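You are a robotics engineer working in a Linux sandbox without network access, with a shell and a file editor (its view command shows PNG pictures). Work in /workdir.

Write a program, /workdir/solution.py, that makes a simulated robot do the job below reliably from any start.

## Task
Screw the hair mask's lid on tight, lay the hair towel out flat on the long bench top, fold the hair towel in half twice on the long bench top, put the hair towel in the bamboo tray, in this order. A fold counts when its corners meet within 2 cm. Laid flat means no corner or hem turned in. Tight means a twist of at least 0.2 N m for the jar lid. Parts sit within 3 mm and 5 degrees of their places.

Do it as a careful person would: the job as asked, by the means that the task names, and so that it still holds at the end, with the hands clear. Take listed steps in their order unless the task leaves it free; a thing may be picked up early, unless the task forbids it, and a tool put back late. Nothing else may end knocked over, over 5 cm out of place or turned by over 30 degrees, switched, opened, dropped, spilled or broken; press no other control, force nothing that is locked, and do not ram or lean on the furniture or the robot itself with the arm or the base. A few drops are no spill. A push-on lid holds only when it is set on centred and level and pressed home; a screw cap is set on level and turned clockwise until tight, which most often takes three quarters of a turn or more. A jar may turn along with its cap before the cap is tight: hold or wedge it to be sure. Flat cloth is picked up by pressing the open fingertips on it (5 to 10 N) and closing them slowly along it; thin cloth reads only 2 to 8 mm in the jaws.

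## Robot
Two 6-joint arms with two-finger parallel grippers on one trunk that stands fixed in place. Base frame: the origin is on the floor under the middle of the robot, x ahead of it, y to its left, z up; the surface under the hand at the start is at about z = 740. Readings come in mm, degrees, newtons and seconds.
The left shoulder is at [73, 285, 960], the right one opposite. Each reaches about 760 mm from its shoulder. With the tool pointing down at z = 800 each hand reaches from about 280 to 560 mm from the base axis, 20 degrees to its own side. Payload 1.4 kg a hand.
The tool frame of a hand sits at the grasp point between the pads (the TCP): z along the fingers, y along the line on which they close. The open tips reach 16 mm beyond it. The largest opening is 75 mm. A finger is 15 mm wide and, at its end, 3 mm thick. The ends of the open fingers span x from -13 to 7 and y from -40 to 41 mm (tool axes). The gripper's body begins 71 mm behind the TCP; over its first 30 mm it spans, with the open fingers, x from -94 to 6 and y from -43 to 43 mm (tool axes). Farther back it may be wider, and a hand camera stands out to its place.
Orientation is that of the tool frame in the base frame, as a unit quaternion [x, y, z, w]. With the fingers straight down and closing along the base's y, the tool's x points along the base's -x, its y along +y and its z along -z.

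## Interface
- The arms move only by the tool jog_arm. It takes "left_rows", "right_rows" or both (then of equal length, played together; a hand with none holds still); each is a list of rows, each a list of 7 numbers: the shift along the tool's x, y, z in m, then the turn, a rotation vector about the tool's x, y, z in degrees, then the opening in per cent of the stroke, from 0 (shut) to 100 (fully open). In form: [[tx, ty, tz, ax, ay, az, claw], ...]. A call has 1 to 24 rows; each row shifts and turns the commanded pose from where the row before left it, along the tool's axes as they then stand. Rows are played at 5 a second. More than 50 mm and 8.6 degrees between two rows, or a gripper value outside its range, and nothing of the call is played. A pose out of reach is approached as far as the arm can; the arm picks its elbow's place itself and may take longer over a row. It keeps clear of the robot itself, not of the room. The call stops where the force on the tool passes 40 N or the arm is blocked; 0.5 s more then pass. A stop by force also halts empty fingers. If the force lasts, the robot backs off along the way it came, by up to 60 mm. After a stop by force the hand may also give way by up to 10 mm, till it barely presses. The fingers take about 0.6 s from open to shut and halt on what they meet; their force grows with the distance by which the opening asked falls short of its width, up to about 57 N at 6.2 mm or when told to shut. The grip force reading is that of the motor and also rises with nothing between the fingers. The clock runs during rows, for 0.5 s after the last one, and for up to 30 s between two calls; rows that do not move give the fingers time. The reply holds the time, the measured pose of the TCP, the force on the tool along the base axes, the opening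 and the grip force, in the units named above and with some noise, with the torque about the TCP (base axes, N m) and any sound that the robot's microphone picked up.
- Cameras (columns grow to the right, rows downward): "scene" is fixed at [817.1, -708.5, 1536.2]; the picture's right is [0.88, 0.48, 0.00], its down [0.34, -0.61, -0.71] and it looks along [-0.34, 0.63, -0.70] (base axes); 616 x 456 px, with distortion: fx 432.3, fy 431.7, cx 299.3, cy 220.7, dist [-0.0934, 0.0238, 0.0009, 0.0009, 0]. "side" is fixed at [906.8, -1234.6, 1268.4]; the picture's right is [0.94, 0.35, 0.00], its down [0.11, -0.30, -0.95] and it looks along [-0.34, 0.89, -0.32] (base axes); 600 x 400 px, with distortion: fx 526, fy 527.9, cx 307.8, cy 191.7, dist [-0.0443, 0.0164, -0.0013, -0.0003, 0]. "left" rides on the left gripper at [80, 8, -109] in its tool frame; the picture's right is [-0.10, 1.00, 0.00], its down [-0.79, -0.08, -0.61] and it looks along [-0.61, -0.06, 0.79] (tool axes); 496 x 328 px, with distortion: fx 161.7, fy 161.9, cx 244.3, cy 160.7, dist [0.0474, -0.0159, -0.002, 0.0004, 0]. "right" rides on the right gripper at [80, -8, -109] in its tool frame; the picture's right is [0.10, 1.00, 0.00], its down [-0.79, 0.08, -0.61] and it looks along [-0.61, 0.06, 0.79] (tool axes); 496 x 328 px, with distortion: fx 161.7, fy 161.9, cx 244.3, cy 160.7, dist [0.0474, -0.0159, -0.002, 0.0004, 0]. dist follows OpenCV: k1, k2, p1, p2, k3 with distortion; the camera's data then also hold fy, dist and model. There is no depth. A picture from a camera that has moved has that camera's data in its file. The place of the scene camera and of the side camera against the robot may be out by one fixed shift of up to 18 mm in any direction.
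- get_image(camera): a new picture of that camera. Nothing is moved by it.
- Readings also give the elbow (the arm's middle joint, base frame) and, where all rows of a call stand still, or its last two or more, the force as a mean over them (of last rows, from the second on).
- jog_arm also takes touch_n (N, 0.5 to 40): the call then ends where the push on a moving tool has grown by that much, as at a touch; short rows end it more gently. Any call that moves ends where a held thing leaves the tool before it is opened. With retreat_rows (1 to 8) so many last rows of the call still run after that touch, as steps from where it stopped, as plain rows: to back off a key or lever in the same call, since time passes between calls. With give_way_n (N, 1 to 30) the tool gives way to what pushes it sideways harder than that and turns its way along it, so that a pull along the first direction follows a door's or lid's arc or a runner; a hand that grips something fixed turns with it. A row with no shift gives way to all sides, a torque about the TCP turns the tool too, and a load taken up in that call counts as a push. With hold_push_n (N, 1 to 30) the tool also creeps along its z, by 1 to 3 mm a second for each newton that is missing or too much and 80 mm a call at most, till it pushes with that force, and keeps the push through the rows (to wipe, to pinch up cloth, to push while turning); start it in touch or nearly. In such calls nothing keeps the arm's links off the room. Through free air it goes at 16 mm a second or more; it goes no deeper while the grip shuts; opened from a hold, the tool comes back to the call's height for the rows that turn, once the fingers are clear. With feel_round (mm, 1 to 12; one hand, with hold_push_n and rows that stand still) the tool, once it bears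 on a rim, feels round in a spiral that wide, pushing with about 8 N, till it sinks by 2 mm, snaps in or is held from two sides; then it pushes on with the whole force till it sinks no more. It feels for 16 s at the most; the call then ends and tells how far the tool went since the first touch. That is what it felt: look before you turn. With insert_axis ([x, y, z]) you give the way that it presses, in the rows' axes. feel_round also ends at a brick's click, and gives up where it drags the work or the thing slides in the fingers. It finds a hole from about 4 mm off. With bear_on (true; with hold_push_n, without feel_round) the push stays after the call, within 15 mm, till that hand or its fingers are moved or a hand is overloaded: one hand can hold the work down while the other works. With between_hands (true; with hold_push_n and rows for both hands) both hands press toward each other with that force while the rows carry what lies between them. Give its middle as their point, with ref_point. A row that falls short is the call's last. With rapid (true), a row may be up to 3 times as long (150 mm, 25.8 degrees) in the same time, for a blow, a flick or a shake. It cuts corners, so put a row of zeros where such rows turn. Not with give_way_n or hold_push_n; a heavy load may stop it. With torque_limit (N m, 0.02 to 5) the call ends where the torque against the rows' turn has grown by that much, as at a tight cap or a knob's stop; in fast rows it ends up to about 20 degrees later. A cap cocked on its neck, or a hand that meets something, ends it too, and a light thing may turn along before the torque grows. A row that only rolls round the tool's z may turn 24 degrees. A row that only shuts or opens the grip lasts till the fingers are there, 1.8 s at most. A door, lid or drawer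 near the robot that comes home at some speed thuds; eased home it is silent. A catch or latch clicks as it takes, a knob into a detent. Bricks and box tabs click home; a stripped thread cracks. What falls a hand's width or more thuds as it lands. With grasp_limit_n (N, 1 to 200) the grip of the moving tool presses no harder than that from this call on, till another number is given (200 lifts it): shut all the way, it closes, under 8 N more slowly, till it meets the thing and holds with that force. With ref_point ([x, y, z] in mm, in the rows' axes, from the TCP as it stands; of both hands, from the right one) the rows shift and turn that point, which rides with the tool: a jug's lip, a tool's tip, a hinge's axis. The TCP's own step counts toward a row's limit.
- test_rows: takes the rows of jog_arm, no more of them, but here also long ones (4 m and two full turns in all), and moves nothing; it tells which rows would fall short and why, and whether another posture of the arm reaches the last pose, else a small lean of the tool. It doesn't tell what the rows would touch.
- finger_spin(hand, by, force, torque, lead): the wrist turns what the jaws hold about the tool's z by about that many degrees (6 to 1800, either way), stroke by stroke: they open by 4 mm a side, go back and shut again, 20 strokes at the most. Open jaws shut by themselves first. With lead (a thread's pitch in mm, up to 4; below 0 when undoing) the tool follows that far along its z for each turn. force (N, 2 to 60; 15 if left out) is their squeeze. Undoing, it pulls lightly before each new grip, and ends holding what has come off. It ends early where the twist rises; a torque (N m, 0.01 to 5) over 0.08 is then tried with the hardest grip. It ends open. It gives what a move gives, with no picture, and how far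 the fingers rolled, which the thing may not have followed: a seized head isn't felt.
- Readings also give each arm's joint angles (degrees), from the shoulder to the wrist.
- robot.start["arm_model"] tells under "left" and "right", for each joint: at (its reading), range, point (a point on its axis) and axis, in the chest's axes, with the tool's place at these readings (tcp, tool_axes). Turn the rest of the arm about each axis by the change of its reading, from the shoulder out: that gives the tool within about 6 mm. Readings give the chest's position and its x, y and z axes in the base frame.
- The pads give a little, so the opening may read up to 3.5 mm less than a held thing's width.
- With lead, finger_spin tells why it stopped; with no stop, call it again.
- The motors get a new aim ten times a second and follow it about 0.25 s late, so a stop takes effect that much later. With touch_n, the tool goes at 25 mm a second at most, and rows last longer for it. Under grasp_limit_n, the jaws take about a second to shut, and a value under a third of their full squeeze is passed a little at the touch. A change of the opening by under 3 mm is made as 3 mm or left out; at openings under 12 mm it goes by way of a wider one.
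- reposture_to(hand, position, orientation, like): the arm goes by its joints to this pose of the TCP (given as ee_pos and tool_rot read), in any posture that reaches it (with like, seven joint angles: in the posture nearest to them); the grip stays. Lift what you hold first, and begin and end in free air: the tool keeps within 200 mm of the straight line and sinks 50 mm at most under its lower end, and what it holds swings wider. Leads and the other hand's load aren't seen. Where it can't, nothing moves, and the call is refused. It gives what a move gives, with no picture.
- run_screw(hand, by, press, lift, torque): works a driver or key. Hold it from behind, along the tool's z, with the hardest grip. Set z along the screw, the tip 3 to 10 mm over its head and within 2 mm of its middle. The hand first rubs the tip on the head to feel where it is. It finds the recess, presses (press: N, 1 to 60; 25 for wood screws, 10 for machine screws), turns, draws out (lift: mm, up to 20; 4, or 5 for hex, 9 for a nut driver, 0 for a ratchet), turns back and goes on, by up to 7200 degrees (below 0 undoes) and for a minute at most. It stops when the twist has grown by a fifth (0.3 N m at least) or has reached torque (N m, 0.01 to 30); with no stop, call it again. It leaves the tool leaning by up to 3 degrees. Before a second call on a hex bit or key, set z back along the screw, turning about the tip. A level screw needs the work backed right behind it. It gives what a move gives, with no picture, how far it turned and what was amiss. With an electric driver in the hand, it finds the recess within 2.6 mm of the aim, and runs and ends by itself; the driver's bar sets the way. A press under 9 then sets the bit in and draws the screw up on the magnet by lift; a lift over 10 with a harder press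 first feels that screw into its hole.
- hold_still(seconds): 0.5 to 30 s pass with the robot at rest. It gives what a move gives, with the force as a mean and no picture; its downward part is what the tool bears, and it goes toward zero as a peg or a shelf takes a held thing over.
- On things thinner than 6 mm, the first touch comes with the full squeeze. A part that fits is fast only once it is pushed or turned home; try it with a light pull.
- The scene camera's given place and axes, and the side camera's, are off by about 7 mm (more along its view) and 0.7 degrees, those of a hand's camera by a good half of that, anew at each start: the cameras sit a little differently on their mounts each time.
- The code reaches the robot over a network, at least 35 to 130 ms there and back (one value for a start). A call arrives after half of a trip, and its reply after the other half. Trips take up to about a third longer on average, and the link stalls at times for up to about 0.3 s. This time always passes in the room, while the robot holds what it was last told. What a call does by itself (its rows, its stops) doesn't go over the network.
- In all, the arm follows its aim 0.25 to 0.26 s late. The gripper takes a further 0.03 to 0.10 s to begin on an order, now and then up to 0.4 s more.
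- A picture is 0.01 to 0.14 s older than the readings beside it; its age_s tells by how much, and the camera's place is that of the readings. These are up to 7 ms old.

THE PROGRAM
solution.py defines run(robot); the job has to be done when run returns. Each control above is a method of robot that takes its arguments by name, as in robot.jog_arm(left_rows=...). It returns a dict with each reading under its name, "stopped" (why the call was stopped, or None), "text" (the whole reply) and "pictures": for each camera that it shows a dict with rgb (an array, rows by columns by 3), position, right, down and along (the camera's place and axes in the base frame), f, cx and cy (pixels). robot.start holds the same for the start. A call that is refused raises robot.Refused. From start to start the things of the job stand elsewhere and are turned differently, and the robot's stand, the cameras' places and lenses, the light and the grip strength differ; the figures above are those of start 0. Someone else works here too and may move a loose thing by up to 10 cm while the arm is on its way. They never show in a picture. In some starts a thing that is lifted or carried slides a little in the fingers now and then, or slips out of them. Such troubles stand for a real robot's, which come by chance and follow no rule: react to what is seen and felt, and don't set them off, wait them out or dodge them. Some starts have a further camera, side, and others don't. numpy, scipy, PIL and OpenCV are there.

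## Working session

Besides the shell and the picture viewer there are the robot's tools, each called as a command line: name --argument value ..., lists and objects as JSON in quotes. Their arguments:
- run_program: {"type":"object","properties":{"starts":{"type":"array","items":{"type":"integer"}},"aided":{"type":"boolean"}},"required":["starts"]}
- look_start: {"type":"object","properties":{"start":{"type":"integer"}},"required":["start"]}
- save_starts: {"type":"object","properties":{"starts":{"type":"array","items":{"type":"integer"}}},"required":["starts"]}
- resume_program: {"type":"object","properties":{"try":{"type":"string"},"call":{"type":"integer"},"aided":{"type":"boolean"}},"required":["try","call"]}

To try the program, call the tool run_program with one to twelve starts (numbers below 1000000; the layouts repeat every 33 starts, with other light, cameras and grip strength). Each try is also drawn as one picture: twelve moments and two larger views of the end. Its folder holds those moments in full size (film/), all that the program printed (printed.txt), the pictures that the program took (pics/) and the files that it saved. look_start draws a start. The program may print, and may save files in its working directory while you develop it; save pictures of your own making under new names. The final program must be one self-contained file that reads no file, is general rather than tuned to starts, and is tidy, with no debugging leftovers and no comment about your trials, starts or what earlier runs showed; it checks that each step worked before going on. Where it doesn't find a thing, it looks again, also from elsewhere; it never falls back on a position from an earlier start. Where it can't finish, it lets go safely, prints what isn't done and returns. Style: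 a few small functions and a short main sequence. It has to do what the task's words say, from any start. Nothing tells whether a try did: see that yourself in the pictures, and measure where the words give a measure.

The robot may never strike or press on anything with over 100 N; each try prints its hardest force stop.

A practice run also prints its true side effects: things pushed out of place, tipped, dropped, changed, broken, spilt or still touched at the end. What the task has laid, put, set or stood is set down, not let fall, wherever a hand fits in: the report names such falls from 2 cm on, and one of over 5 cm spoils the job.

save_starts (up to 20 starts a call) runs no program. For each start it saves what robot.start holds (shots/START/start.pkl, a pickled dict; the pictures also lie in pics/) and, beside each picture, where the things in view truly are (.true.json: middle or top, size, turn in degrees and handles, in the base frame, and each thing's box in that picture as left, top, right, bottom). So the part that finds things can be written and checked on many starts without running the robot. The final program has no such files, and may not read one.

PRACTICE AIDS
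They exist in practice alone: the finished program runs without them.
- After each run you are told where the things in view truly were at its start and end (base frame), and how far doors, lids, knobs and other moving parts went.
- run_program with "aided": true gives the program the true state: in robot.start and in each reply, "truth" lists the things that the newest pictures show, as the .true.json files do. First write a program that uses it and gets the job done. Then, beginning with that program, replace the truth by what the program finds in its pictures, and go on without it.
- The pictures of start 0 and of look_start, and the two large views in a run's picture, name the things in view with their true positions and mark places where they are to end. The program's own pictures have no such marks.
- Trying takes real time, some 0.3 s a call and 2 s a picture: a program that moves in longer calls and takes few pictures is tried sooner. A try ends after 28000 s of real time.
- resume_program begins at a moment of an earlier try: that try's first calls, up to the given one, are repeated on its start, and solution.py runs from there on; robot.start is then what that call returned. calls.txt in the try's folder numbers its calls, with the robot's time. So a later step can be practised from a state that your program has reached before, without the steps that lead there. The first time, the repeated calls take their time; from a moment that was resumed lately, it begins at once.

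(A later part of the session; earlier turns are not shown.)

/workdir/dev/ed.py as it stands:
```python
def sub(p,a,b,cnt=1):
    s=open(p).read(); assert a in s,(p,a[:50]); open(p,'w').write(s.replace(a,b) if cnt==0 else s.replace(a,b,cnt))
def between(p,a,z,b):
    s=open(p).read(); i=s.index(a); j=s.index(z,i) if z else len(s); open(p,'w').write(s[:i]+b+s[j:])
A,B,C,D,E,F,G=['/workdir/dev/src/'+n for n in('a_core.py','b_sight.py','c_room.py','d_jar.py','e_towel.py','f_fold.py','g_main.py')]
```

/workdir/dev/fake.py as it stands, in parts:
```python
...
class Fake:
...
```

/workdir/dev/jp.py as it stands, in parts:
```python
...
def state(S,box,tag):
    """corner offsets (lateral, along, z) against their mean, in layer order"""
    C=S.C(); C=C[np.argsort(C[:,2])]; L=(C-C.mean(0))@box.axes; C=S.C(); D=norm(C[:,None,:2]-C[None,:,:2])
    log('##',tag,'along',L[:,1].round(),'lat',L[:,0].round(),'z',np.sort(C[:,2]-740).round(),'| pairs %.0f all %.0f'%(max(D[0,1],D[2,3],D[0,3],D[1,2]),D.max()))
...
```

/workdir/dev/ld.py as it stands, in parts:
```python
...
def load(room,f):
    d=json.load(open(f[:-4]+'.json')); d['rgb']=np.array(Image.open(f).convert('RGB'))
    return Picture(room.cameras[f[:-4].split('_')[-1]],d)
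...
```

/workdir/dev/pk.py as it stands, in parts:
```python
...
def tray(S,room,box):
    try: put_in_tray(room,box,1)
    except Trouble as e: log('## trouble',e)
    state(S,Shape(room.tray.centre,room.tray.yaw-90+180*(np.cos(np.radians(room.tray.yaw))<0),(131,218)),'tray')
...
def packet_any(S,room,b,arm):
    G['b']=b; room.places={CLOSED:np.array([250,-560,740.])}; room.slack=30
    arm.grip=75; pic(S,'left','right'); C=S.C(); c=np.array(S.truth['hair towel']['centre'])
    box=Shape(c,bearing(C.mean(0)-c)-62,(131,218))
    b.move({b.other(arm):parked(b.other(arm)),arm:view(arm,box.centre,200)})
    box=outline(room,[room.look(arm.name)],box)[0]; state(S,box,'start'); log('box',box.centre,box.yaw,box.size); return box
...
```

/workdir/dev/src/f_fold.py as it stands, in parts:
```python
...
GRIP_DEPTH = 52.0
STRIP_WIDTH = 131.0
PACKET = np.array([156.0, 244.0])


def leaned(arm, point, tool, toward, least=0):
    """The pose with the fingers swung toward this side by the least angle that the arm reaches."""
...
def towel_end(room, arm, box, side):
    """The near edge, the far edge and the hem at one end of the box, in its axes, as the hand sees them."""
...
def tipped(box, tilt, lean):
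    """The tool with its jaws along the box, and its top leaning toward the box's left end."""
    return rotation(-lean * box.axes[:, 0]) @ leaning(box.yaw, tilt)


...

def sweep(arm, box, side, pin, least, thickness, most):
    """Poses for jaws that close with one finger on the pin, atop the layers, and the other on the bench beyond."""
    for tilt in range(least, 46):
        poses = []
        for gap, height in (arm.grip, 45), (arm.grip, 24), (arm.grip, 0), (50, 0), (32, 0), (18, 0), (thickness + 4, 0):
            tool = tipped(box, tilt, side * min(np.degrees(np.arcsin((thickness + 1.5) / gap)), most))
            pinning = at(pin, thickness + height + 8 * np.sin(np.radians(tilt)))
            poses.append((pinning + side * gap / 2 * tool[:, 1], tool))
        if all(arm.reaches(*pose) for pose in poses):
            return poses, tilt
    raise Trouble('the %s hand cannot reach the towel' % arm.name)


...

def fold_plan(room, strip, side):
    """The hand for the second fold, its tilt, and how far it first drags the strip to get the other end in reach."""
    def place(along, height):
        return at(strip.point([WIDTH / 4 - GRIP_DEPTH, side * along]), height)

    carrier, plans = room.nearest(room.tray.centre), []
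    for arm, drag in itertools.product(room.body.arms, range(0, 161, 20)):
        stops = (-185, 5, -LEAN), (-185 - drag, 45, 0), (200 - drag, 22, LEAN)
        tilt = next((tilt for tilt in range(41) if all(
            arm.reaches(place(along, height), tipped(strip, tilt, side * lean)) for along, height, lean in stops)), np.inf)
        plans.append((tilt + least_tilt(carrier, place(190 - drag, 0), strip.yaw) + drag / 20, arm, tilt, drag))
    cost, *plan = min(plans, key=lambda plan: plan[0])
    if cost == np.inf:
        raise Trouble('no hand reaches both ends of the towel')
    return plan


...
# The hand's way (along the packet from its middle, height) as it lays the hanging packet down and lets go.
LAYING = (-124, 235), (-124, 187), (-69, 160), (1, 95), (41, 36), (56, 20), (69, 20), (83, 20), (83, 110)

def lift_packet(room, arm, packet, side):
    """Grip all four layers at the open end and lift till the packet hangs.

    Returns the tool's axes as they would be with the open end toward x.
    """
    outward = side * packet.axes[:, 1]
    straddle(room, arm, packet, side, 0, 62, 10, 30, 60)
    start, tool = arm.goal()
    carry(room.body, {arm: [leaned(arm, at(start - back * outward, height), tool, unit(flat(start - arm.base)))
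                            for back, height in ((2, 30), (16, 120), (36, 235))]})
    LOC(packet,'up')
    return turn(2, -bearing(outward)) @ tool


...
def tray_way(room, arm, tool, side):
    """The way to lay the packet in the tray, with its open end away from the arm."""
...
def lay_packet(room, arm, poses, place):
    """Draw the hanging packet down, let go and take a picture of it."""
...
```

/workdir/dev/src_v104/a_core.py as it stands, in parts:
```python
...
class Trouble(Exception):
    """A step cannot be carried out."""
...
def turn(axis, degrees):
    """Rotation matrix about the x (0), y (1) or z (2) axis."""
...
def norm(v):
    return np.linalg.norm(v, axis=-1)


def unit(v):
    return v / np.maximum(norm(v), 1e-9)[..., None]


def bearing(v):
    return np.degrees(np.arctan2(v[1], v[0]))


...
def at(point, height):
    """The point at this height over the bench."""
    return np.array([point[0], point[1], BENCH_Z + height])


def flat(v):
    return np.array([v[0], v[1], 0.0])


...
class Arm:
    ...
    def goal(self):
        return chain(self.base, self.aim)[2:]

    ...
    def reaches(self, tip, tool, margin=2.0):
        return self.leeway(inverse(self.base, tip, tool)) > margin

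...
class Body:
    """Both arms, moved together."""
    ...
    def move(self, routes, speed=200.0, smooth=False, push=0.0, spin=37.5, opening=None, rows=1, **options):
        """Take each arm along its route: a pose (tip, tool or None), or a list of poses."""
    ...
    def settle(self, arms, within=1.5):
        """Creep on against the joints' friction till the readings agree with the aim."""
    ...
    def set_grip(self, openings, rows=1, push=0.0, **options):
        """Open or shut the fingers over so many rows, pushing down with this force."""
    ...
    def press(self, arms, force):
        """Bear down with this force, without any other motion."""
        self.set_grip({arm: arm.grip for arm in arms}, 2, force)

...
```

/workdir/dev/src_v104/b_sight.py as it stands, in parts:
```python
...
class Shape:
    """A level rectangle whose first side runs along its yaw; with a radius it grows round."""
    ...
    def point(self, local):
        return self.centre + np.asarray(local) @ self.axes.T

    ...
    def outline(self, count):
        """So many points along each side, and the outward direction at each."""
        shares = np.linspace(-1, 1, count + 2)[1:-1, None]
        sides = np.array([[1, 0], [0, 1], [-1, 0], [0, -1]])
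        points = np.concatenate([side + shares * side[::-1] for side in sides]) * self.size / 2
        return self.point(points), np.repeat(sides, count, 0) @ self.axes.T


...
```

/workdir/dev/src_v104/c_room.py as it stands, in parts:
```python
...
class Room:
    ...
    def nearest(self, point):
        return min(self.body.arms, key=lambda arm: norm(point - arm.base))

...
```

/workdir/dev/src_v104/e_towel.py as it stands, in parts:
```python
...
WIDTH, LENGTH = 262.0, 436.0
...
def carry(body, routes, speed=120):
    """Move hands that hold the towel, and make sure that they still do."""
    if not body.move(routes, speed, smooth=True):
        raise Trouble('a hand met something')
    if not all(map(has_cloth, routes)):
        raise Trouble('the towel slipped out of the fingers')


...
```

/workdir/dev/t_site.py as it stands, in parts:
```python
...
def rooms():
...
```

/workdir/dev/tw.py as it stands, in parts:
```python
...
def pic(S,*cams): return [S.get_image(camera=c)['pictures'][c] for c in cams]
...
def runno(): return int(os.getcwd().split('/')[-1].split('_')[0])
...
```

```bash
cd /workdir/dev; cat >> pk.py <<'E'
def scoop(room,arm,box,side=1,out=64,depth=72,lean=24,thick=10,most=30,clear=13):
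    b=room.body; o=side*box.axes[:,1]; end=box.point([out-WIDTH/4,side*box.size[1]/2]); arm.grip=75
    for _ in range(3):
        tilt=sweep(arm,box,side,end-depth*o,0,thick,most)[1]
        b.move({arm:arm.pose(at(end-10*o-35*box.axes[:,0],75),tilt,yaw=box.yaw)})
        near,far,hem=towel_end(room,arm,box,side); last,end=end,box.point([near+out,hem]); log('  end',arm.name,'%.0f %.0f hem %.0f'%(near,far,hem),'tilt',tilt)
        if norm(end-last)<25: break
    pin=end-depth*o; poses,tilt=sweep(arm,box,side,pin,0,thick,most)
    tool=tipped(box,tilt,side*lean); span=75*np.cos(np.radians(lean))
    def J(x,h): return at(end+x*o,h-1.5+8*np.sin(np.radians(tilt)))-side*37.5*tool[:,1],tool
    b.move({arm:[J(clear,50),J(clear,20)]},speed=120); b.settle([arm],2.0); b.move({arm:J(clear,0)},speed=25); b.press([arm],3); LOC(box,'down')
    b.move({arm:J(span-depth,0)},speed=30,push=3); LOC(box,'scooped'); pic(G['S'],arm.name)
    g=np.hypot(span,thick+1.5); t2=tipped(box,tilt,side*np.degrees(np.arctan2(thick+1.5,span)))
    b.move({arm:(at(pin,thick+8*np.sin(np.radians(tilt)))+side*g/2*t2[:,1],t2)},push=4,opening=g,rows=4); b.press([arm],6); LOC(box,'pinned')
    for pose,opening in zip(poses[3:],(50,32,18,thick+8)): b.move({arm:pose},push=6,opening=opening,rows=4)
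    b.set_grip({arm:0},3,5); LOC(box,'straddled'); pic(G['S'],arm.name)
def scoop_rep(room,arm,box,home,tag,back=8,**k):
    b=room.body; o=box.axes[:,1]; scoop(room,arm,box,**k); start,tool=arm.goal(); tw_=unit(flat(start-arm.base))
    carry(b,{arm:[leaned(arm,at(start-x*o,h),tool,tw_) for x,h in ((2,30),(16,120),(36,225))]}); LOC(box,'up')
    t=turn(2,home.yaw-box.yaw)@tool
    poses=[leaned(arm,at(home.point([0,x-back]),h-5-10*(h>150)),t,tw_) for x,h in LAYING]
    nb=outline(room,[lay_packet(room,arm,poses,home)],home)[0]; LOC(home,'on the bench'); state(G['S'],nb,tag); log('  box',nb.size,(nb.centre-home.centre)@home.axes,'%.1f'%(nb.yaw-home.yaw)); return nb
E
cat > ../solution.py <<'E'
import sys; sys.path.insert(0,'/workdir/dev')
from pk import *
@guard
def run(S,room,b):
    a=b.left; box=packet_any(S,room,b,a); home=Shape(box.centre+25*box.axes[:,1]-40*box.axes[:,0],box.yaw,(131,218))
    for i,lean in enumerate((40,40,24)): box=scoop_rep(room,a,box,home,'lean %d'%lean,lean=lean)
E
```

```text
(no output)
```

resume_program --try "runs/107_start13" --call 145 --aided true

```text
start 13: the program ran to its end; ended at 357 s after 94 calls; force stops 0; side effects: none; picture: runs/109_start13/film.png
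truly, at the start (base frame, mm): hair mask jar middle [363.0, -487.0, 768.0], turned 156.0 degrees; jar lid middle [368.0, -353.0, 753.0], turned -7.0 degrees; hair towel middle [632.0, -355.0, 760.0], its own corners [[559.0, -262.0, 743.0], [686.0, -261.0, 743.0], [757.0, -326.0, 752.0], [597.0, -461.0, 750.0]], 28% lying open; long bench top top [635.0, 135.0, 740.0], turned -90.0 degrees; towel basket top [472.0, 290.0, 745.0], turned -104.0 degrees; jar board middle [343.0, -277.0, 744.0], turned -111.0 degrees; bamboo tray middle [472.0, 290.0, 755.0], turned -104.0 degrees
truly, at the end (base frame, mm): hair mask jar middle [363.0, -487.0, 768.0], turned 156.0 degrees; jar lid middle [368.0, -354.0, 753.0], turned -7.0 degrees; hair towel middle [447.0, -25.0, 753.0], its own corners [[489.0, 83.0, 747.0], [490.0, 77.0, 743.0], [485.0, 94.0, 751.0], [482.0, 93.0, 745.0]], 26% lying open; long bench top top [635.0, 135.0, 740.0], turned -90.0 degrees; towel basket top [472.0, 290.0, 745.0], turned -104.0 degrees; jar board middle [343.0, -277.0, 744.0], turned -111.0 degrees; bamboo tray middle [472.0, 290.0, 755.0], turned -104.0 degrees
```

```bash
cd /workdir; grep -v sway runs/109*/log.txt | cut -c1-150
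```

```text
## start along [-1. -3.  5. -2.] lat [-0.  3. -3. -0.] z [ 3. 10. 14. 20.] | pairs 10 all 10
box [484.4 -46.6 740. ] 14.743562698364258 [148.5 238.3]
  end left -69 79 hem 120 tilt 0
    down [15] (74,117,10) (70,119,3) (70,118,20) (67,124,14) top 40.0 tips [ -3. 105.  25.  74.]
    scooped [16] (74,117,10) (70,119,3) (70,118,20) (67,124,14) top 40.0 tips [ -2. 100.  22.  75.]
    pinned [19] (72,113,11) (69,115,3) (67,113,21) (65,120,14) top 42.0 tips [-1. 88.  4. 59.]
    straddled [24] (65,100,16) (53,105,3) (68,91,32) (57,100,18) top 60.0 tips [ 1. 63. 10. 12.]
    up [26] (64,56,226) (47,63,216) (64,49,244) (55,56,228) top 267.0 tips [ -2.  22. 224.  11.]
    over [32] (71,76,18) (68,72,3) (69,72,36) (62,78,18) top 61.0 tips [ 4. 46. 16. 11.]
    on the bench [36] (77,81,7) (76,71,3) (69,92,11) (68,91,3) top 47.0 tips
## lean 40 along [-13.   8.  -3.   9.] lat [ 3. -4.  4. -3.] z [ 3.  3.  7. 11.] | pairs 22 all 22
  box [150.5 220.7] [  9.9 -26.3] 3.7
  end left -64 86 hem 107 tilt 0
    down [43] (74,102,7) (72,92,3) (67,114,11) (66,114,3) top 47.0 tips [ 3. 92. 25. 74.]
    scooped [44] (74,102,7) (72,92,3) (67,114,11) (66,114,3) top 47.0 tips [ 4. 88. 23. 75.]
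    pinned [47] (75,88,8) (73,82,3) (67,99,14) (68,100,5) top 49.0 tips [ 6. 72.  5. 59.]
    straddled [52] (73,63,21) (69,64,8) (68,75,31) (66,73,15) top 56.0 tips [ 7. 49. 10. 14.]
    up [54] (69,23,232) (65,23,218) (65,34,242) (63,32,227) top 263.0 tips [  4.   9. 224.  13.]
    over [60] (68,58,29) (64,59,15) (63,70,40) (61,68,24) top 60.0 tips [ 3. 44. 19. 13.]
    on the bench [64] (72,89,10) (70,76,3) (66,102,12) (63,100,3) top 37.0 tips
## lean 40 along [-16.   8.  -3.  10.] lat [ 1. -4.  4. -1.] z [ 3.  3. 10. 12.] | pairs 26 all 26
  box [148.4 226. ] [  5.1 -14.8] 4.5
  end left -64 93 hem 105 tilt 0
    down [73] (75,98,10) (72,86,3) (70,112,12) (67,110,3) top 37.0 tips [ 1. 83. 15. 75.]
    scooped [74] (75,98,10) (72,86,3) (70,112,12) (67,110,3) top 37.0 tips [ 1. 82. 13. 75.]
    pinned [77] (78,101,8) (74,101,3) (73,114,14) (70,116,6) top 40.0 tips [ 2. 75.  5. 69.]
    straddled [82] (81,61,21) (79,58,12) (76,73,22) (74,64,11) top 51.0 tips [ 9. 45. 11. 14.]
    up [84] (76,22,232) (75,16,222) (71,32,234) (69,23,222) top 261.0 tips [  5.   6. 226.  13.]
    over [90] (75,63,24) (74,55,15) (70,73,27) (68,63,15) top 54.0 tips [ 3. 45. 16. 13.]
    on the bench [94] (77,99,7) (77,93,3) (76,111,11) (73,111,5) top 33.0 tips
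## lean 24 along [-10.   7.  -4.   7.] lat [ 1. -3.  2.  0.] z [ 3.  5.  7. 11.] | pairs 18 all 18
  box [148.1 234.4] [  1.8 -10.1] -1.1
```

```bash
cd /workdir/dev; export OMP_NUM_THREADS=1 OPENBLAS_NUM_THREADS=1; cat > /tmp/tr2.py <<'E'
import sys; sys.path.insert(0,'/workdir/dev')
from t_site import *; from fake import Fake; import dv,pickle
st=pickle.load(open('/workdir/shots/13/start.pkl','rb'))
for k,r in rooms():
    F=Fake(st); r.body=b=Body(F); a=r.nearest(r.tray.centre)
    tool=turn(2,-90)@tipped(Shape(np.zeros(3),0,(1,1)),0,30)
    try: P,pl=tray_way(r,a,tool,1)
    except Trouble as e: print(k,e); continue
    o=pl.axes[:,1]
    print(k,a.name,'R %.0f bearing %.0f'%(norm(flat(r.tray.centre-a.base)),bearing(r.tray.centre-a.base)),'axis %.0f'%bearing(o),'shift %.0f'%((pl.centre-r.tray.centre)@o),'lean',[int(np.degrees(np.arcsin(-t[:,2]@o))) for p,t in P])
E
python /tmp/tr2.py
```

```text
0 left R 377 bearing 3 axis 4 shift 0 lean [5, 17, 17, 19, 17, 17, 15, 12, 5]
1 left R 375 bearing -2 axis 8 shift 0 lean [5, 17, 17, 19, 17, 17, 16, 11, 5]
2 left R 426 bearing 5 axis 12 shift 0 lean [3, 13, 11, 11, 9, 7, 6, 1, -2]
3 left R 387 bearing -18 axis -2 shift 0 lean [6, 15, 15, 17, 15, 15, 12, 9, 3]
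4 left R 421 bearing -16 axis 1 shift 0 lean [3, 13, 13, 11, 10, 10, 6, 3, -2]
5 left R 378 bearing 2 axis 13 shift 0 lean [6, 17, 17, 17, 17, 15, 14, 12, 6]
6 left R 379 bearing -6 axis 3 shift 0 lean [5, 17, 17, 17, 17, 15, 14, 11, 5]
7 left R 437 bearing -9 axis 0 shift 0 lean [3, 11, 11, 9, 7, 5, 3, 0, -4]
8 left R 346 bearing -6 axis 4 shift 20 lean [5, 17, 19, 19, 19, 17, 15, 13, 7]
9 left R 414 bearing -16 axis 1 shift 0 lean [3, 13, 13, 13, 11, 10, 7, 3, 0]
10 the tray is out of reach
11 left R 403 bearing 2 axis -10 shift 0 lean [3, 15, 15, 15, 15, 13, 11, 9, 3]
12 left R 388 bearing -2 axis -17 shift 0 lean [3, 15, 17, 20, 18, 18, 16, 14, 6]
13 left R 412 bearing -1 axis -14 shift 0 lean [3, 13, 15, 15, 14, 14, 9, 7, 1]
14 left R 408 bearing 7 axis -1 shift 0 lean [3, 15, 15, 15, 13, 13, 10, 7, 1]
15 left R 404 bearing -2 axis 18 shift 0 lean [3, 15, 15, 14, 14, 11, 9, 7, 2]
16 left R 389 bearing -3 axis 7 shift 0 lean [6, 15, 15, 17, 15, 15, 11, 9, 3]
17 left R 301 bearing -20 axis -11 shift 20 lean [5, 20, 24, 26, 27, 26, 24, 21, 14]
18 left R 395 bearing -26 axis -14 shift 0 lean [6, 15, 15, 15, 15, 14, 11, 9, 3]
19 left R 413 bearing 2 axis -3 shift 0 lean [3, 13, 13, 13, 13, 11, 9, 5, 1]
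20 left R 454 bearing 2 axis -6 shift 0 lean [1, 12, 9, 9, 5, 3, 1, -2, -5]
21 left R 361 bearing 7 axis -4 shift 0 lean [5, 17, 19, 21, 21, 21, 19, 15, 9]
22 left R 352 bearing -22 axis -6 shift 10 lean [5, 17, 19, 21, 19, 19, 17, 15, 7]
23 left R 379 bearing 4 axis 5 shift 0 lean [6, 15, 17, 17, 17, 17, 14, 12, 6]
24 left R 407 bearing -6 axis 0 shift 0 lean [3, 15, 14, 14, 14, 11, 9, 7, 1]
25 left R 349 bearing -9 axis -2 shift 10 lean [6, 17, 20, 21, 21, 20, 17, 15, 7]
26 left R 422 bearing 5 axis -19 shift 0 lean [-1, 10, 11, 13, 13, 11, 9, 7, 1]
27 left R 352 bearing -16 axis -4 shift 10 lean [5, 17, 19, 19, 19, 19, 17, 15, 7]
28 left R 356 bearing 1 axis -11 shift 0 lean [3, 17, 19, 24, 24, 21, 20, 17, 9]
29 left R 404 bearing -8 axis 11 shift 0 lean [3, 15, 15, 14, 14, 11, 10, 7, 1]
30 left R 418 bearing -11 axis 9 shift 0 lean [3, 14, 14, 12, 12, 9, 6, 3, -1]
31 left R 410 bearing 7 axis -9 shift 0 lean [3, 13, 15, 15, 16, 14, 11, 9, 3]
32 left R 405 bearing -0 axis -9 shift 0 lean [5, 16, 16, 16, 16, 14, 11, 9, 3]
```

```bash
cd /workdir/dev; cp -r src src_v109; cat > _e.py <<'E'
from ed import *
between(F,'def sweep(','def fold_plan(','''def sweep(arm, box, side, end, least, depth, thickness, most):
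    """Poses and openings for jaws that close with one finger pinning the layers and the other on the bench.

    For a deep grip the pinning finger stays raised till the other one has slid up to the hems.
    """
    outward, slide = side * box.axes[:, 1], depth - 56
    raised = thickness + 1.25 * slide
    stages = [(75, raised, slide, 45), (75, raised, slide, 24), (75, raised, slide, 0), (75, raised, 0, 0)]
    stages += [(gap, thickness, 0, 0) for gap in (69, 50, 32, 18, thickness + 4)]
    for tilt in range(least, 46):
        poses = []
        for gap, inner, back, height in stages:
            tool = tipped(box, tilt, side * min(np.degrees(np.arcsin((inner + 1.5) / gap)), most))
            pinning = at(end + (back - depth) * outward, inner + height + 8 * np.sin(np.radians(tilt)))
            poses.append((pinning + side * gap / 2 * tool[:, 1], tool))
        if all(arm.reaches(*pose) for pose in poses):
            return poses, (75, 69, 50, 32, 18, thickness + 8), tilt
    raise Trouble('the %s hand cannot reach the towel' % arm.name)


def straddle(room, arm, box, side, least, depth, thickness, most, out=None):
    """Grip all the layers at one end of the box: one finger pins them while the other sweeps their hems up.

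    The grip is near the corners, or so far out from the crease. Returns the hand's tilt and its distance from
    the far edge.
    """
    body, outward = room.body, side * box.axes[:, 1]
    end = box.point([out - WIDTH / 4 if out else box.size[0] / 2 - GRIP_DEPTH, side * box.size[1] / 2])
    arm.grip = 75
    for _ in range(4):
        tilt = sweep(arm, box, side, end, least, depth, thickness, most)[2]
        body.move({arm: arm.pose(at(end - 10 * outward - 35 * box.axes[:, 0], 75), tilt, yaw=box.yaw)})
        near, far, hem = towel_end(room, arm, box, side)
        last, end = end, box.point([near + out if out else far - GRIP_DEPTH, hem])
        log('  end',arm.name,'%.0f %.0f hem %.0f'%(near,far,hem))
        if norm(end - last) < 25:
            break
    poses, openings, tilt = sweep(arm, box, side, end, least, depth, thickness, most)
    body.move({arm: poses[:2]}, speed=120)
    body.settle([arm], 2.0)
    body.move({arm: poses[2]}, speed=25)
    LOC(box,'down')
    for pose, opening in zip(poses[3:], openings):
        body.move({arm: pose}, push=6, opening=opening, rows=4)
    body.set_grip({arm: 0}, 3, 5)
    LOC(box,'straddled')
    return tilt, far - (arm.tip - box.centre) @ box.axes[:, 0]


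''')
sub(F,"straddle(room, arm, packet, side, 0, 62, 10, 30, 60)","straddle(room, arm, packet, side, 0, PACKET_DEPTH, 10, 30, PACKET_OUT)")
sub(F,"STRIP_WIDTH = 131.0\n","STRIP_WIDTH = 131.0\nPACKET_DEPTH, PACKET_OUT = 72.0, 66.0\n")
sub(F,"LAYING = (-124, 235), (-124, 187), (-69, 160), (1, 95), (41, 36), (56, 20), (69, 20), (83, 20), (83, 110)","LAYING = (-124, 228), (-124, 180), (-72, 153), (-3, 92), (37, 36), (52, 20), (65, 20), (79, 20), (79, 110)")
sub(F,"(36, 235))]})","(36, 228))]})")
E
python _e.py; cat > ../solution.py <<'E'
import sys; sys.path.insert(0,'/workdir/dev')
from pk import *
@guard
def run(S,room,b):
    dv.PACKET_OUT={110:66,111:84}[runno()]
    a=b.left; box=packet_any(S,room,b,a); tray(S,room,box)
E
```

```text
(no output)
```

resume_program --try "runs/107_start13" --call 145 --aided true

```text
start 13: the program ran to its end; ended at 277 s after 40 calls; force stops 0; side effects: none; picture: runs/110_start13/film.png
truly, at the start (base frame, mm): hair mask jar middle [363.0, -487.0, 768.0], turned 156.0 degrees; jar lid middle [368.0, -353.0, 753.0], turned -7.0 degrees; hair towel middle [632.0, -355.0, 760.0], its own corners [[559.0, -262.0, 743.0], [686.0, -261.0, 743.0], [757.0, -326.0, 752.0], [597.0, -461.0, 750.0]], 28% lying open; long bench top top [635.0, 135.0, 740.0], turned -90.0 degrees; towel basket top [472.0, 290.0, 745.0], turned -104.0 degrees; jar board middle [343.0, -277.0, 744.0], turned -111.0 degrees; bamboo tray middle [472.0, 290.0, 755.0], turned -104.0 degrees
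truly, at the end (base frame, mm): hair mask jar middle [363.0, -487.0, 768.0], turned 156.0 degrees; jar lid middle [368.0, -354.0, 753.0], turned -7.0 degrees; hair towel middle [465.0, 303.0, 757.0], its own corners [[549.0, 217.0, 752.0], [540.0, 216.0, 748.0], [550.0, 215.0, 763.0], [553.0, 217.0, 757.0]], 26% lying open; long bench top top [635.0, 135.0, 740.0], turned -90.0 degrees; towel basket top [472.0, 290.0, 745.0], turned -104.0 degrees; bamboo tray middle [472.0, 290.0, 755.0], turned -104.0 degrees; jar board middle [343.0, -277.0, 744.0], turned -111.0 degrees
```

resume_program --try "runs/107_start13" --call 145 --aided true

```text
start 13: the program ran to its end; ended at 276 s after 39 calls; force stops 0; side effects: none; picture: runs/111_start13/film.png
truly, at the start (base frame, mm): hair mask jar middle [363.0, -487.0, 768.0], turned 156.0 degrees; jar lid middle [368.0, -353.0, 753.0], turned -7.0 degrees; hair towel middle [632.0, -355.0, 760.0], its own corners [[559.0, -262.0, 743.0], [686.0, -261.0, 743.0], [757.0, -326.0, 752.0], [597.0, -461.0, 750.0]], 28% lying open; long bench top top [635.0, 135.0, 740.0], turned -90.0 degrees; towel basket top [472.0, 290.0, 745.0], turned -104.0 degrees; jar board middle [343.0, -277.0, 744.0], turned -111.0 degrees; bamboo tray middle [472.0, 290.0, 755.0], turned -104.0 degrees
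truly, at the end (base frame, mm): hair mask jar middle [363.0, -487.0, 768.0], turned 156.0 degrees; jar lid middle [368.0, -354.0, 753.0], turned -7.0 degrees; hair towel middle [482.0, 313.0, 757.0], its own corners [[564.0, 226.0, 754.0], [560.0, 226.0, 748.0], [569.0, 228.0, 763.0], [571.0, 229.0, 757.0]], 26% lying open; long bench top top [635.0, 135.0, 740.0], turned -90.0 degrees; towel basket top [472.0, 290.0, 745.0], turned -104.0 degrees; bamboo tray middle [472.0, 290.0, 755.0], turned -104.0 degrees; jar board middle [343.0, -277.0, 744.0], turned -111.0 degrees
```

```bash
cd /workdir; grep -hv sway runs/11[01]*/log.txt | cut -c1-150
```

```text
## start along [-1. -3.  5. -2.] lat [-0.  3. -3. -0.] z [ 3. 10. 14. 20.] | pairs 10 all 10
box [485.6 -48.6 740. ] 15.255120277404785 [149.8 238.6]
tray err [-8.9  4.7  0. ] was [-1.7 10.2  0. ]
  end left -71 76 hem 121
    down [19] (74,118,10) (71,120,3) (70,119,20) (68,126,14) top 40.0 tips [-1. 96. 18. 75.]
   STOP 24 stopped in row 6 (left hand): the held thing left the tool; the commanded pose i
    straddled [27] (68,94,13) (62,92,3) (68,90,33) (62,95,18) top 58.0 tips [ 2. 59.  9. 13.]
    up [28] (61,50,220) (54,48,209) (60,48,239) (54,51,224) top 261.0 tips [ -6.  19. 220.  12.]
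tray err [-3.8 11.1 -1.2] was [-8.9  4.7  0. ]
    over [36] (58,81,30) (51,82,17) (59,76,62) (52,82,35) top 74.0 tips [ 0. 51. 22. 11.]
tray err [-8.1  6.  -0.2] was [-3.8 11.1 -1.2]
CHECK in the tray [145.7 234.6] dent 18 at [-2.1  0.1] 1.8
    in the tray [40] (60,100,12) (63,92,8) (62,102,23) (59,104,17) top 42.0 tips [  0.   1. 197.  70.]
    PAIRS 01 9 23 4 | 03 4 12 10 | all 13 open 0.26
## tray along [-8.  1.  5.  2.] lat [ 2. -1. -2.  1.] z [ 8. 12. 17. 23.] | pairs 10 all 13
## start along [-1. -3.  5. -2.] lat [-0.  3. -3. -0.] z [ 3. 10. 14. 20.] | pairs 10 all 10
box [485.6 -48.6 740. ] 15.255120277404785 [149.8 238.6]
tray err [-8.9  4.7  0. ] was [-1.7 10.2  0. ]
  end left -71 74 hem 122
    down [19] (74,118,10) (71,120,3) (70,119,20) (68,126,14) top 40.0 tips [16. 98. 17. 75.]
    straddled [26] (77,86,22) (75,80,10) (71,94,49) (71,88,23) top 60.0 tips [23. 64. 11. 12.]
    up [27] (66,49,217) (64,43,205) (60,57,245) (60,52,219) top 254.0 tips [ 20.  22. 225.  12.]
tray err [-4.1 10.2 -1.4] was [-8.9  4.7  0. ]
    over [35] (41,83,34) (42,75,18) (37,78,78) (40,82,42) top 78.0 tips [-1. 59. 26. 11.]
tray err [-8.5  6.3 -0.4] was [-4.1 10.2 -1.4]
CHECK in the tray [145.6 236.4] dent 12 at [-20.3  12.4] 4.0
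    in the tray [39] (46,112,14) (47,109,8) (43,117,23) (41,118,17) top 45.0 tips
    PAIRS 01 4 23 2 | 03 8 12 9 | all 11 open 0.26
## tray along [-6. -2.  4.  3.] lat [ 3.  2. -3. -1.] z [ 8. 14. 17. 23.] | pairs 9 all 11
```

```bash
cd /workdir; ls runs | tail -3; grep -n "PACKET_OUT\|PACKET_DEPTH\|G.get" dev/src/*.py; cat dev/job_all.py; cat dev/lg.sh
```

```text
109_start13
110_start13
111_start13
dev/src/f_fold.py:11:PACKET_DEPTH, PACKET_OUT = 72.0, 66.0
dev/src/f_fold.py:251:    straddle(room, arm, packet, side, 0, PACKET_DEPTH, 10, 30, PACKET_OUT)
import sys; sys.path.insert(0,'/workdir/dev')
import dv,jp,traceback
def run(robot):
    S=dv.Spy(robot); jp.G['S']=S
    init=dv.Room.__init__
    def made(room,r): init(room,r); jp.G['b']=room.body
    dv.Room.__init__=made
    try: dv.run(S)
    except Exception: dv.log('ERROR',*[l.strip()[-90:] for l in traceback.format_exc().split('\n') if 'File' in l or ': ' in l][-4:])
    dv.log('END',S.n,'t %.0f'%S.t)
#!/bin/bash
# lg.sh RUN [grep pattern]
for d in /workdir/runs/$(printf %03d $1)_*; do echo "== ${d##*_}"; grep -E "${2:-.}" $d/log.txt | cut -c1-${3:-200}; done
```

```bash
cd /workdir/dev; cat src/e_towel.py
```

```text
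# ----------------------------------------------------------------- the towel

WIDTH, LENGTH = 262.0, 436.0
HELD = WIDTH / 2 - 9
JAWS = 44.0
REACH = 650.0
PINCH_PUSH = 7.0


def find_site(room):
    """Where the towel can lie flat with its corners in reach: x of the shape points away."""
    centres, best = grid([450, 0], 420, 7)[35:85].reshape(-1, 3), (np.inf, None)
    things = (room.tray.outline(12)[0], 22), (room.board.outline(12)[0], 12), (room.places[CLOSED][None], 90)
    for yaw in range(-30, 61, 5):
        towel = Shape([0, 0], yaw, (WIDTH, LENGTH))
        margins = [towel.outside(points - centres[:, None]).min(1) - gap for points, gap in things]
        margins.append(-25 - room.bench.outside(centres[:, None] + towel.outline(4)[0]).max(1))
        cost = abs(yaw) / 3 + sum(12 * np.maximum(-margin, 0) + np.maximum(20 - margin, 0) for margin in margins)
        for arm in room.body.arms:
            near, far, wrist = ((centres + towel.point([x, 180 * arm.sign]) - arm.base)[:, :2]
                                for x in (-HELD, HELD, HELD - 170))
            cost += np.maximum(norm(far) - 520, 0) / 2 + 10 * np.maximum(norm(wrist) - 485, 0)
            cost += 4 * np.maximum(220 - near[:, 0], 0) + 4 * np.maximum(295 - norm(near), 0) + norm(wrist) / 50
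        if cost.min() < best[0]:
            best = cost.min(), Shape(centres[cost.argmin()], yaw, (WIDTH, LENGTH))
    return best[1]


def cloth(picture, points):
    """A vote that is 1 on the towel and -1 off it."""
    return np.clip((TOWEL_TINT / 2 - 0.01 - picture.tints(points)) / 0.06, -1, 1)


class Patch:
    """The towel as pictures show it from above, within a square."""

    def __init__(self, room, pictures, centre, half, height=5.0):
        self.grid = grid(centre, half, 2, height)
        self.votes = blend(pictures, self.grid, cloth, 0.002)
        blue = ((self.votes > 0) & (room.bench.outside(self.grid) < 0)).astype(np.uint8)
        blue = cv2.morphologyEx(blue, cv2.MORPH_OPEN, np.ones((2, 2), np.uint8))
        blue[:-1, :-1] = blue[1:, 1:]
        _, labels, stats, _ = cv2.connectedComponentsWithStats(blue)
        large = np.flatnonzero(stats[1:, cv2.CC_STAT_AREA] > 100) + 1
        self.mask = np.isin(labels, large)
        self.points = self.grid[self.mask]

    def tip(self, direction):
        """The point that sticks out farthest in this direction."""
        if not len(self.points):
            raise Trouble('the towel is not where it was laid')
        return self.points[(self.points @ direction).argmax()]

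    def around(self, point, radius):
        return self.points[norm(self.points - point) < radius]

    def footing(self, arm, yaw, direction):
        """The farthest place in this direction where the arm's open jaws, across the yaw, both stand on cloth."""
        jaws = Shape([0, 0], yaw, (18, JAWS + 10)).outside(grid([0, 0], 36, 2)) < 0
        places = self.grid[cv2.filter2D(self.mask * 1.0, -1, jaws / jaws.sum()) > 0.97]
        places = places[norm((places - arm.base)[:, :2]) < REACH]
        if not len(places):
            raise Trouble('the towel is not where it was laid')
        return places[(places @ direction).argmax()]


def view(arm, point, height=130.0):
    """The pose from which the hand's camera has this point in the middle of its free view."""
    for pitch in range(0, 66, 3):
        back, _, up = turn(1, -pitch) @ [-83, 0, 125]
        ahead = back + (height + up) * np.tan(np.radians(pitch + 12))
        tip = at(point - ahead * unit(flat(point - arm.base)), height)
        if arm.reaches(tip, arm.posed(tip, pitch)):
            break
    return arm.pose(tip, pitch)


def find_end(room, arm, guess, direction):
    """A place for a pinch just inside the towel's farthest tip in this direction, or None."""
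    for _ in range(5):
        arm.grip = 56
        room.body.move({arm: view(arm, guess)})
        patch = Patch(room, [room.look(arm.name)], guess, 200)
        if not len(patch.points):
            return None
        tip = patch.tip(direction)
        last, guess = guess, patch.around(tip, 50).mean(0)
        log('end',arm.name,tip[:2],guess[:2],NEAR(tip))
        if norm(flat(guess - last)) < 20:
            return guess
    return None


def least_tilt(arm, point, yaw, drift=0):
    """How far the hand must tilt to come down on the point, and drift from it, with its jaws across the yaw."""
    places = at(point, 0), at(point, 45), at(point + drift, 0)
    return next((tilt for tilt in range(46) if all(arm.reaches(p, leaning(yaw, tilt)) for p in places)), np.inf)


def level_jaws(arm, point, yaw, drift=0):
    """The tool's axes for a pinch, with the jaws as nearly across the yaw as the arm allows."""
    for turned in sorted(range(-90, 91, 10), key=abs):
        tilt = least_tilt(arm, point, yaw + turned, drift)
        if tilt < np.inf:
            return leaning(yaw + turned, tilt)
    raise Trouble('the %s hand cannot reach the towel' % arm.name)


def over(arm, place, height, share=0):
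    """The pose for a pinch at a place: (point, yaw, drift). The drift is the hand's way while it closes."""
    point, _, drift = place
    tool = level_jaws(arm, *place)
    return at(point + share * drift, height + 8 * np.sin(np.radians(tilt_of(tool)))), tool


def touch(body, places, opening):
    """Press the open fingertips on the cloth."""
    for arm in places:
        arm.grip = opening
    body.move({arm: [over(arm, place, 40), over(arm, place, 14)] for arm, place in places.items()}, speed=130)
    body.settle(places, 2.5)
    body.move({arm: over(arm, place, 2) for arm, place in places.items()}, speed=25)
    body.press(places, PINCH_PUSH)


def gather(body, places):
    """Close the pressing fingertips along the cloth. True if all hands hold it."""
    body.move({arm: over(arm, place, 3, 1) for arm, place in places.items()}, push=PINCH_PUSH, opening=0, rows=8)
    body.press(places, PINCH_PUSH)
    log('pinch',[(a.name,a.gap,round(tilt_of(a.tool))) for a in places])
    return all(map(has_cloth, places))


def pinch(body, places, opening):
    touch(body, places, opening)
    return gather(body, places)


def has_cloth(arm):
    return arm.grip == 0 and 1.5 < arm.gap < 30


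def carry(body, routes, speed=120):
    """Move hands that hold the towel, and make sure that they still do."""
    if not body.move(routes, speed, smooth=True):
        raise Trouble('a hand met something')
    if not all(map(has_cloth, routes)):
        raise Trouble('the towel slipped out of the fingers')


def release(body, drifts, opening):
    """Open the fingers while they press lightly, which spreads the pinched cloth, and rise."""
    body.press(drifts, 3)
    body.move({arm: arm.shifted(drift) for arm, drift in drifts.items()}, push=3, opening=opening, rows=6)
    body.move({arm: arm.shifted(55 * UP) for arm in drifts}, speed=140)


def grab_end(room, arm, guess, direction, inset=0):
    """Pinch the towel at its farthest tip in this direction, or this much farther in."""
    for attempt in range(3):
        guess = find_end(room, arm, guess, direction)
        if guess is None:
            break
        point = guess - (inset + 8 * attempt) * direction
        if pinch(room.body, {arm: (point, bearing(point - arm.base), np.zeros(3))}, 52 + 8 * attempt):
            return
        release(room.body, {arm: np.zeros(3)}, 52)
    raise Trouble('the towel could not be pinched')


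def lay_tail(room, arm):
    """Let the towel hang from one hand, then draw it down so that its lowest corner trails.

    Returns the tip of that corner, as the other hand sees it.
    """
    body, site, other = room.body, room.site, room.body.other(arm)
    x = site.centre[0] - 20
    y = arm.sign * max(arm.sign * site.centre[1] - 160, 300 - np.sqrt(650 ** 2 - (x - 60) ** 2))
    start = arm.goal()[0]
    rise = [arm.pose(at(start, 200), 25), arm.pose(at((start + at([x, y], 0)) / 2, 470), 70)]
    carry(body, {arm: rise + [arm.pose(at([x, y], 530), 75)]}, 240)
    TW('hang')
    body.move({arm: [arm.pose(at([x, y + arm.sign * along], height), pitch)
                     for along, height, pitch in ((40, 480, 65), (280, 250, 40), (520, 65, 15))]}, smooth=True)
    TW('tail')
    middle = at([x, y + 80 * arm.sign], 0)
    body.move({other: view(other, middle, 220)})
    return Patch(room, [room.look(other.name)], middle, 300).tip(heading(90 * other.sign))


def facing(arm, point, yaw, tilt=0):
    """The hand with its jaws across this yaw; near the bench both fingertips are at one height."""
    if point[2] < BENCH_Z + 60:
        return arm.pose(point, tilt, yaw=yaw)
    return arm.pose(point, tilt, np.clip(wrap(yaw - bearing(point - arm.base)), -100, 100))


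def both(body, site, half, *stops):
    """Routes for hands that hold a line 2 * half long across the site: stops are (x, height, tilt)."""
    return {arm: [facing(arm, at(site.point([x, half * arm.sign]), height), site.yaw, tilt)
                  for x, height, tilt in stops] for arm in body.arms}


def stretch(body, site, stop):
    """Lift the cloth and draw the hands apart till it is taut. Returns half their distance."""
    half = norm(flat(body.left.tip - body.right.tip)) / 2 - 10
    carry(body, {arm: [arm.shifted(40 * UP)] + route for arm, route in both(body, site, half, stop).items()}, 200)
    while half < 260:
        half += 12
        body.move(both(body, site, half, stop), speed=60)
        taut = norm(body.left.tip - body.right.tip) / 2
        if half - taut > 10:
            break
    return taut


def clear_line(room, half, x):
    """The site, moved along its length till hands that let go at x, half out from its middle, miss the tray."""
    site = room.site
    side = np.sign((room.tray.centre - site.centre) @ site.axes[:, 1])
    shift = next((s for s in range(0, 60, 5) if room.tray.outside(site.point([x, side * (half + JAWS - s)])) > 22), 60)
    if shift: log('   clear shift',shift)
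    return Shape(site.point([0, -side * shift]), site.yaw)


def hold_diagonal(room, folded):
    """Get two opposite corners into the hands: the lowest point of a hanging towel is a corner.

    A folded towel is first taken well inside its edges, where only its top layer is caught.
    """
    body = room.body
    way = unit(flat(body.left.base - room.heap.centre))
    tip = room.heap.centre + 120 * way
    for hanging in range(5):
        holder = room.nearest(tip)
        taker = body.other(holder)
        body.move({taker: parked(taker)})
        grab_end(room, holder, tip - 30 * way, way, 25 * (folded and not hanging))
        tip, way = lay_tail(room, holder), heading(90 * taker.sign)
        log('tip',tip[:2],NEAR(tip),'apart %.0f'%norm(flat(tip - holder.tip)))
        if hanging and norm(flat(tip - holder.tip)) > 400:
            return grab_end(room, taker, tip - 30 * way, way)
        body.set_grip({holder: 56}, 3)
        body.move({holder: holder.shifted(80 * UP)})
    raise Trouble('the towel does not hang open')


def lay_flaps(room):
    """Stretch the diagonal and lay it down, with the two other corners trailing outward."""
    body = room.body
    half = stretch(body, room.site, (100, 290, 35))
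    TW('diagonal')
    line = clear_line(room, half, -108)
    body.move(both(body, line, half, (140, 215, 30), (-10, 80, 15), (-108, 14, 5)), smooth=True, speed=160)
    release(body, {arm: np.zeros(3) for arm in body.arms}, 52)
    TW('flaps')


def hem_signs(picture, points):
    """Where a hem shows that runs along the second index: as an outline, or as a thin shadow."""
    def beside(plane, steps):
        return np.roll(plane, steps, 0), np.roll(plane, -steps, 0)

    rgb = picture.colours(picture.pixels(points))
    on, light = (cv2.blur(np.nan_to_num(plane).astype(np.float32), (15, 1))
                 for plane in (cloth(picture, points), np.log(rgb.sum(-1) + 10)))
    inner, outer = beside(on, 4)
    shadow = (np.minimum(*beside(light, 3)) - light) / 0.03 - 0.4
    return np.clip(np.where(outer > 0.5, shadow, -outer), 0, 1) * (inner > 0.5)


def find_hem(pictures, site, side):
    """The long hem that lies on top and faces this side (1 is far), and how much of it shows."""
    lattice, best = grid([0, 0], 330, 2)[70:-70, :, :2] * [side, 1], (-1, None)
    for turned in range(-44, 45, 4):
        points = Shape(site.centre, site.yaw + turned, height=6).point(lattice)
        signs = np.max([hem_signs(picture, points) for picture in pictures], 0)
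        near = cv2.blur(cv2.dilate(signs, np.ones((9, 1))), (1, 5))
        score = cv2.blur(near, (int(LENGTH / 2), 1), borderType=cv2.BORDER_CONSTANT)
        if score.max() > best[0]:
            best = score.max(), Shape(points.reshape(-1, 3)[score.argmax()], site.yaw + turned)
    return best


def lay_edge(room, side):
    """Brush the hanging towel's free edge onto the bench and draw the held edge to this side."""
    body = room.body
    half = min(stretch(body, room.site, (-150 * side, 300, 5)), LENGTH / 2)
    TW('edge')
    line = clear_line(room, half, side * HELD)
    stops = (-150, 262, 5), (-140, 225, 5), (-45, 125, 5), (65, 40, 5), (HELD, 9, 5)
    body.move(both(body, line, half, *[(side * x, *rest) for x, *rest in stops]), smooth=True, speed=160)
    release(body, {arm: line.axes[:, 1] * arm.sign * JAWS / 2 for arm in body.arms}, JAWS)
    TW('released')


def boxed(points, yaw):
    """The smallest rectangle round the points, with its yaw as near to this one as can be."""
    centre, size, turned = cv2.minAreaRect(points[:, :2].astype(np.float32))
    quarters = round((yaw - turned) / 90)
    return Shape(centre, turned + 90 * quarters, size[::-1] if quarters % 2 else size)


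def outline(room, pictures, expected):
    """The rectangle that the towel fills, and the depth of the deepest dent in it."""
    patch = Patch(room, pictures, expected.centre, expected.size[1] / 2 + 160)
    if not len(patch.points):
        raise Trouble('the towel is not where it was laid')
    box = boxed(patch.points, expected.yaw)
    missing = cv2.distanceTransform(1 - patch.mask.astype(np.uint8), cv2.DIST_L2, 5) * 2
    return box, missing[box.outside(patch.grid) < 0].max()


def bluntness(room, picture, box, key):
    """How much of the tip is missing at the corner key = (far or near, left or right)."""
    patch = Patch(room, [picture], box.point(key * box.size / 2), 160, 4)
    if not len(patch.points):
        return np.inf
    near = patch.around(patch.tip(box.axes @ key), 100)
    square = boxed(near, box.yaw)
    return norm((near - square.point(key * (square.size + 2) / 2))[:, :2]).min()


class Sheet:
    """The towel as it lies, seen from above each of its corners."""

    def __init__(self, room, expected, first=1):
        body, pictures = room.body, {}
        for side in first, -first:
            body.move({arm: view(arm, expected.point([side, arm.sign] * expected.size / 2 * [0.65, 0.8]), 170)
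                       for arm in body.arms})
            pictures.update({(side, arm.sign): room.look(arm.name) for arm in body.arms})
        self.pictures = list(pictures.values())
        self.box, dent = outline(room, self.pictures, expected)
        blunt = max(bluntness(room, picture, self.box, key) for key, picture in pictures.items())
        self.flat = dent < 28 and blunt < 10 and all(self.box.size > [WIDTH - 8, LENGTH - 18])
        log('sheet',self.flat,self.box.centre[:2],'%.1f'%self.box.yaw,self.box.size,'dent %.0f blunt %.0f'%(dent,blunt)); TW('   ')


def hem_ends(room, hem, side):
    """For each hand, the place for a pinch at its end of the hem, as seen from right above."""
    body, frame = room.body, hem.axes * [side, 1]
    places = {arm: hem.centre + frame @ [-9, (LENGTH / 2 - 27) * arm.sign] for arm in body.arms}
    for _ in range(3):
        body.move({arm: view(arm, places[arm], 120) for arm in body.arms})
        last, places = places, {
            arm: Patch(room, [room.look(arm.name)], places[arm], 130).footing(arm, hem.yaw, frame @ [0.7, arm.sign])
            for arm in body.arms}
        for arm in body.arms: log('hem end',arm.name,places[arm][:2],NEAR(places[arm]))
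        if max(norm(flat(places[arm] - last[arm])) for arm in body.arms) < 25:
            break
    return places


def inward(arm, hem):
    """The way a hand goes while it closes, so that its inner finger stands still."""
    return -JAWS / 2 * arm.sign * hem.axes[:, 1]


def take_hem(room, hem, side):
    """Grip both ends of a long hem. True if both hands hold."""
    places = hem_ends(room, hem, side)
    return pinch(room.body, {arm: (place, hem.yaw, inward(arm, hem)) for arm, place in places.items()}, JAWS)


def lay_flat(room, folded):
    """Open the towel, then lift it by its top hem and lay it out, from either side in turn, till it is flat."""
    hold_diagonal(room, folded)
    lay_flaps(room)
    side = 1
    for _ in range(9):
        sheet = Sheet(room, room.site, -side)
        if sheet.flat:
            return sheet.box
        score, hem = find_hem(sheet.pictures, room.site, side)
        log('hem %.2f'%score,hem.yaw-room.site.yaw)
        if score < 0.6:
            break
        if take_hem(room, hem, side):
            lay_edge(room, side)
            side = -side
        else:
            release(room.body, {arm: -inward(arm, hem) for arm in room.body.arms}, JAWS)
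    raise Trouble('the towel does not come to lie flat')
```

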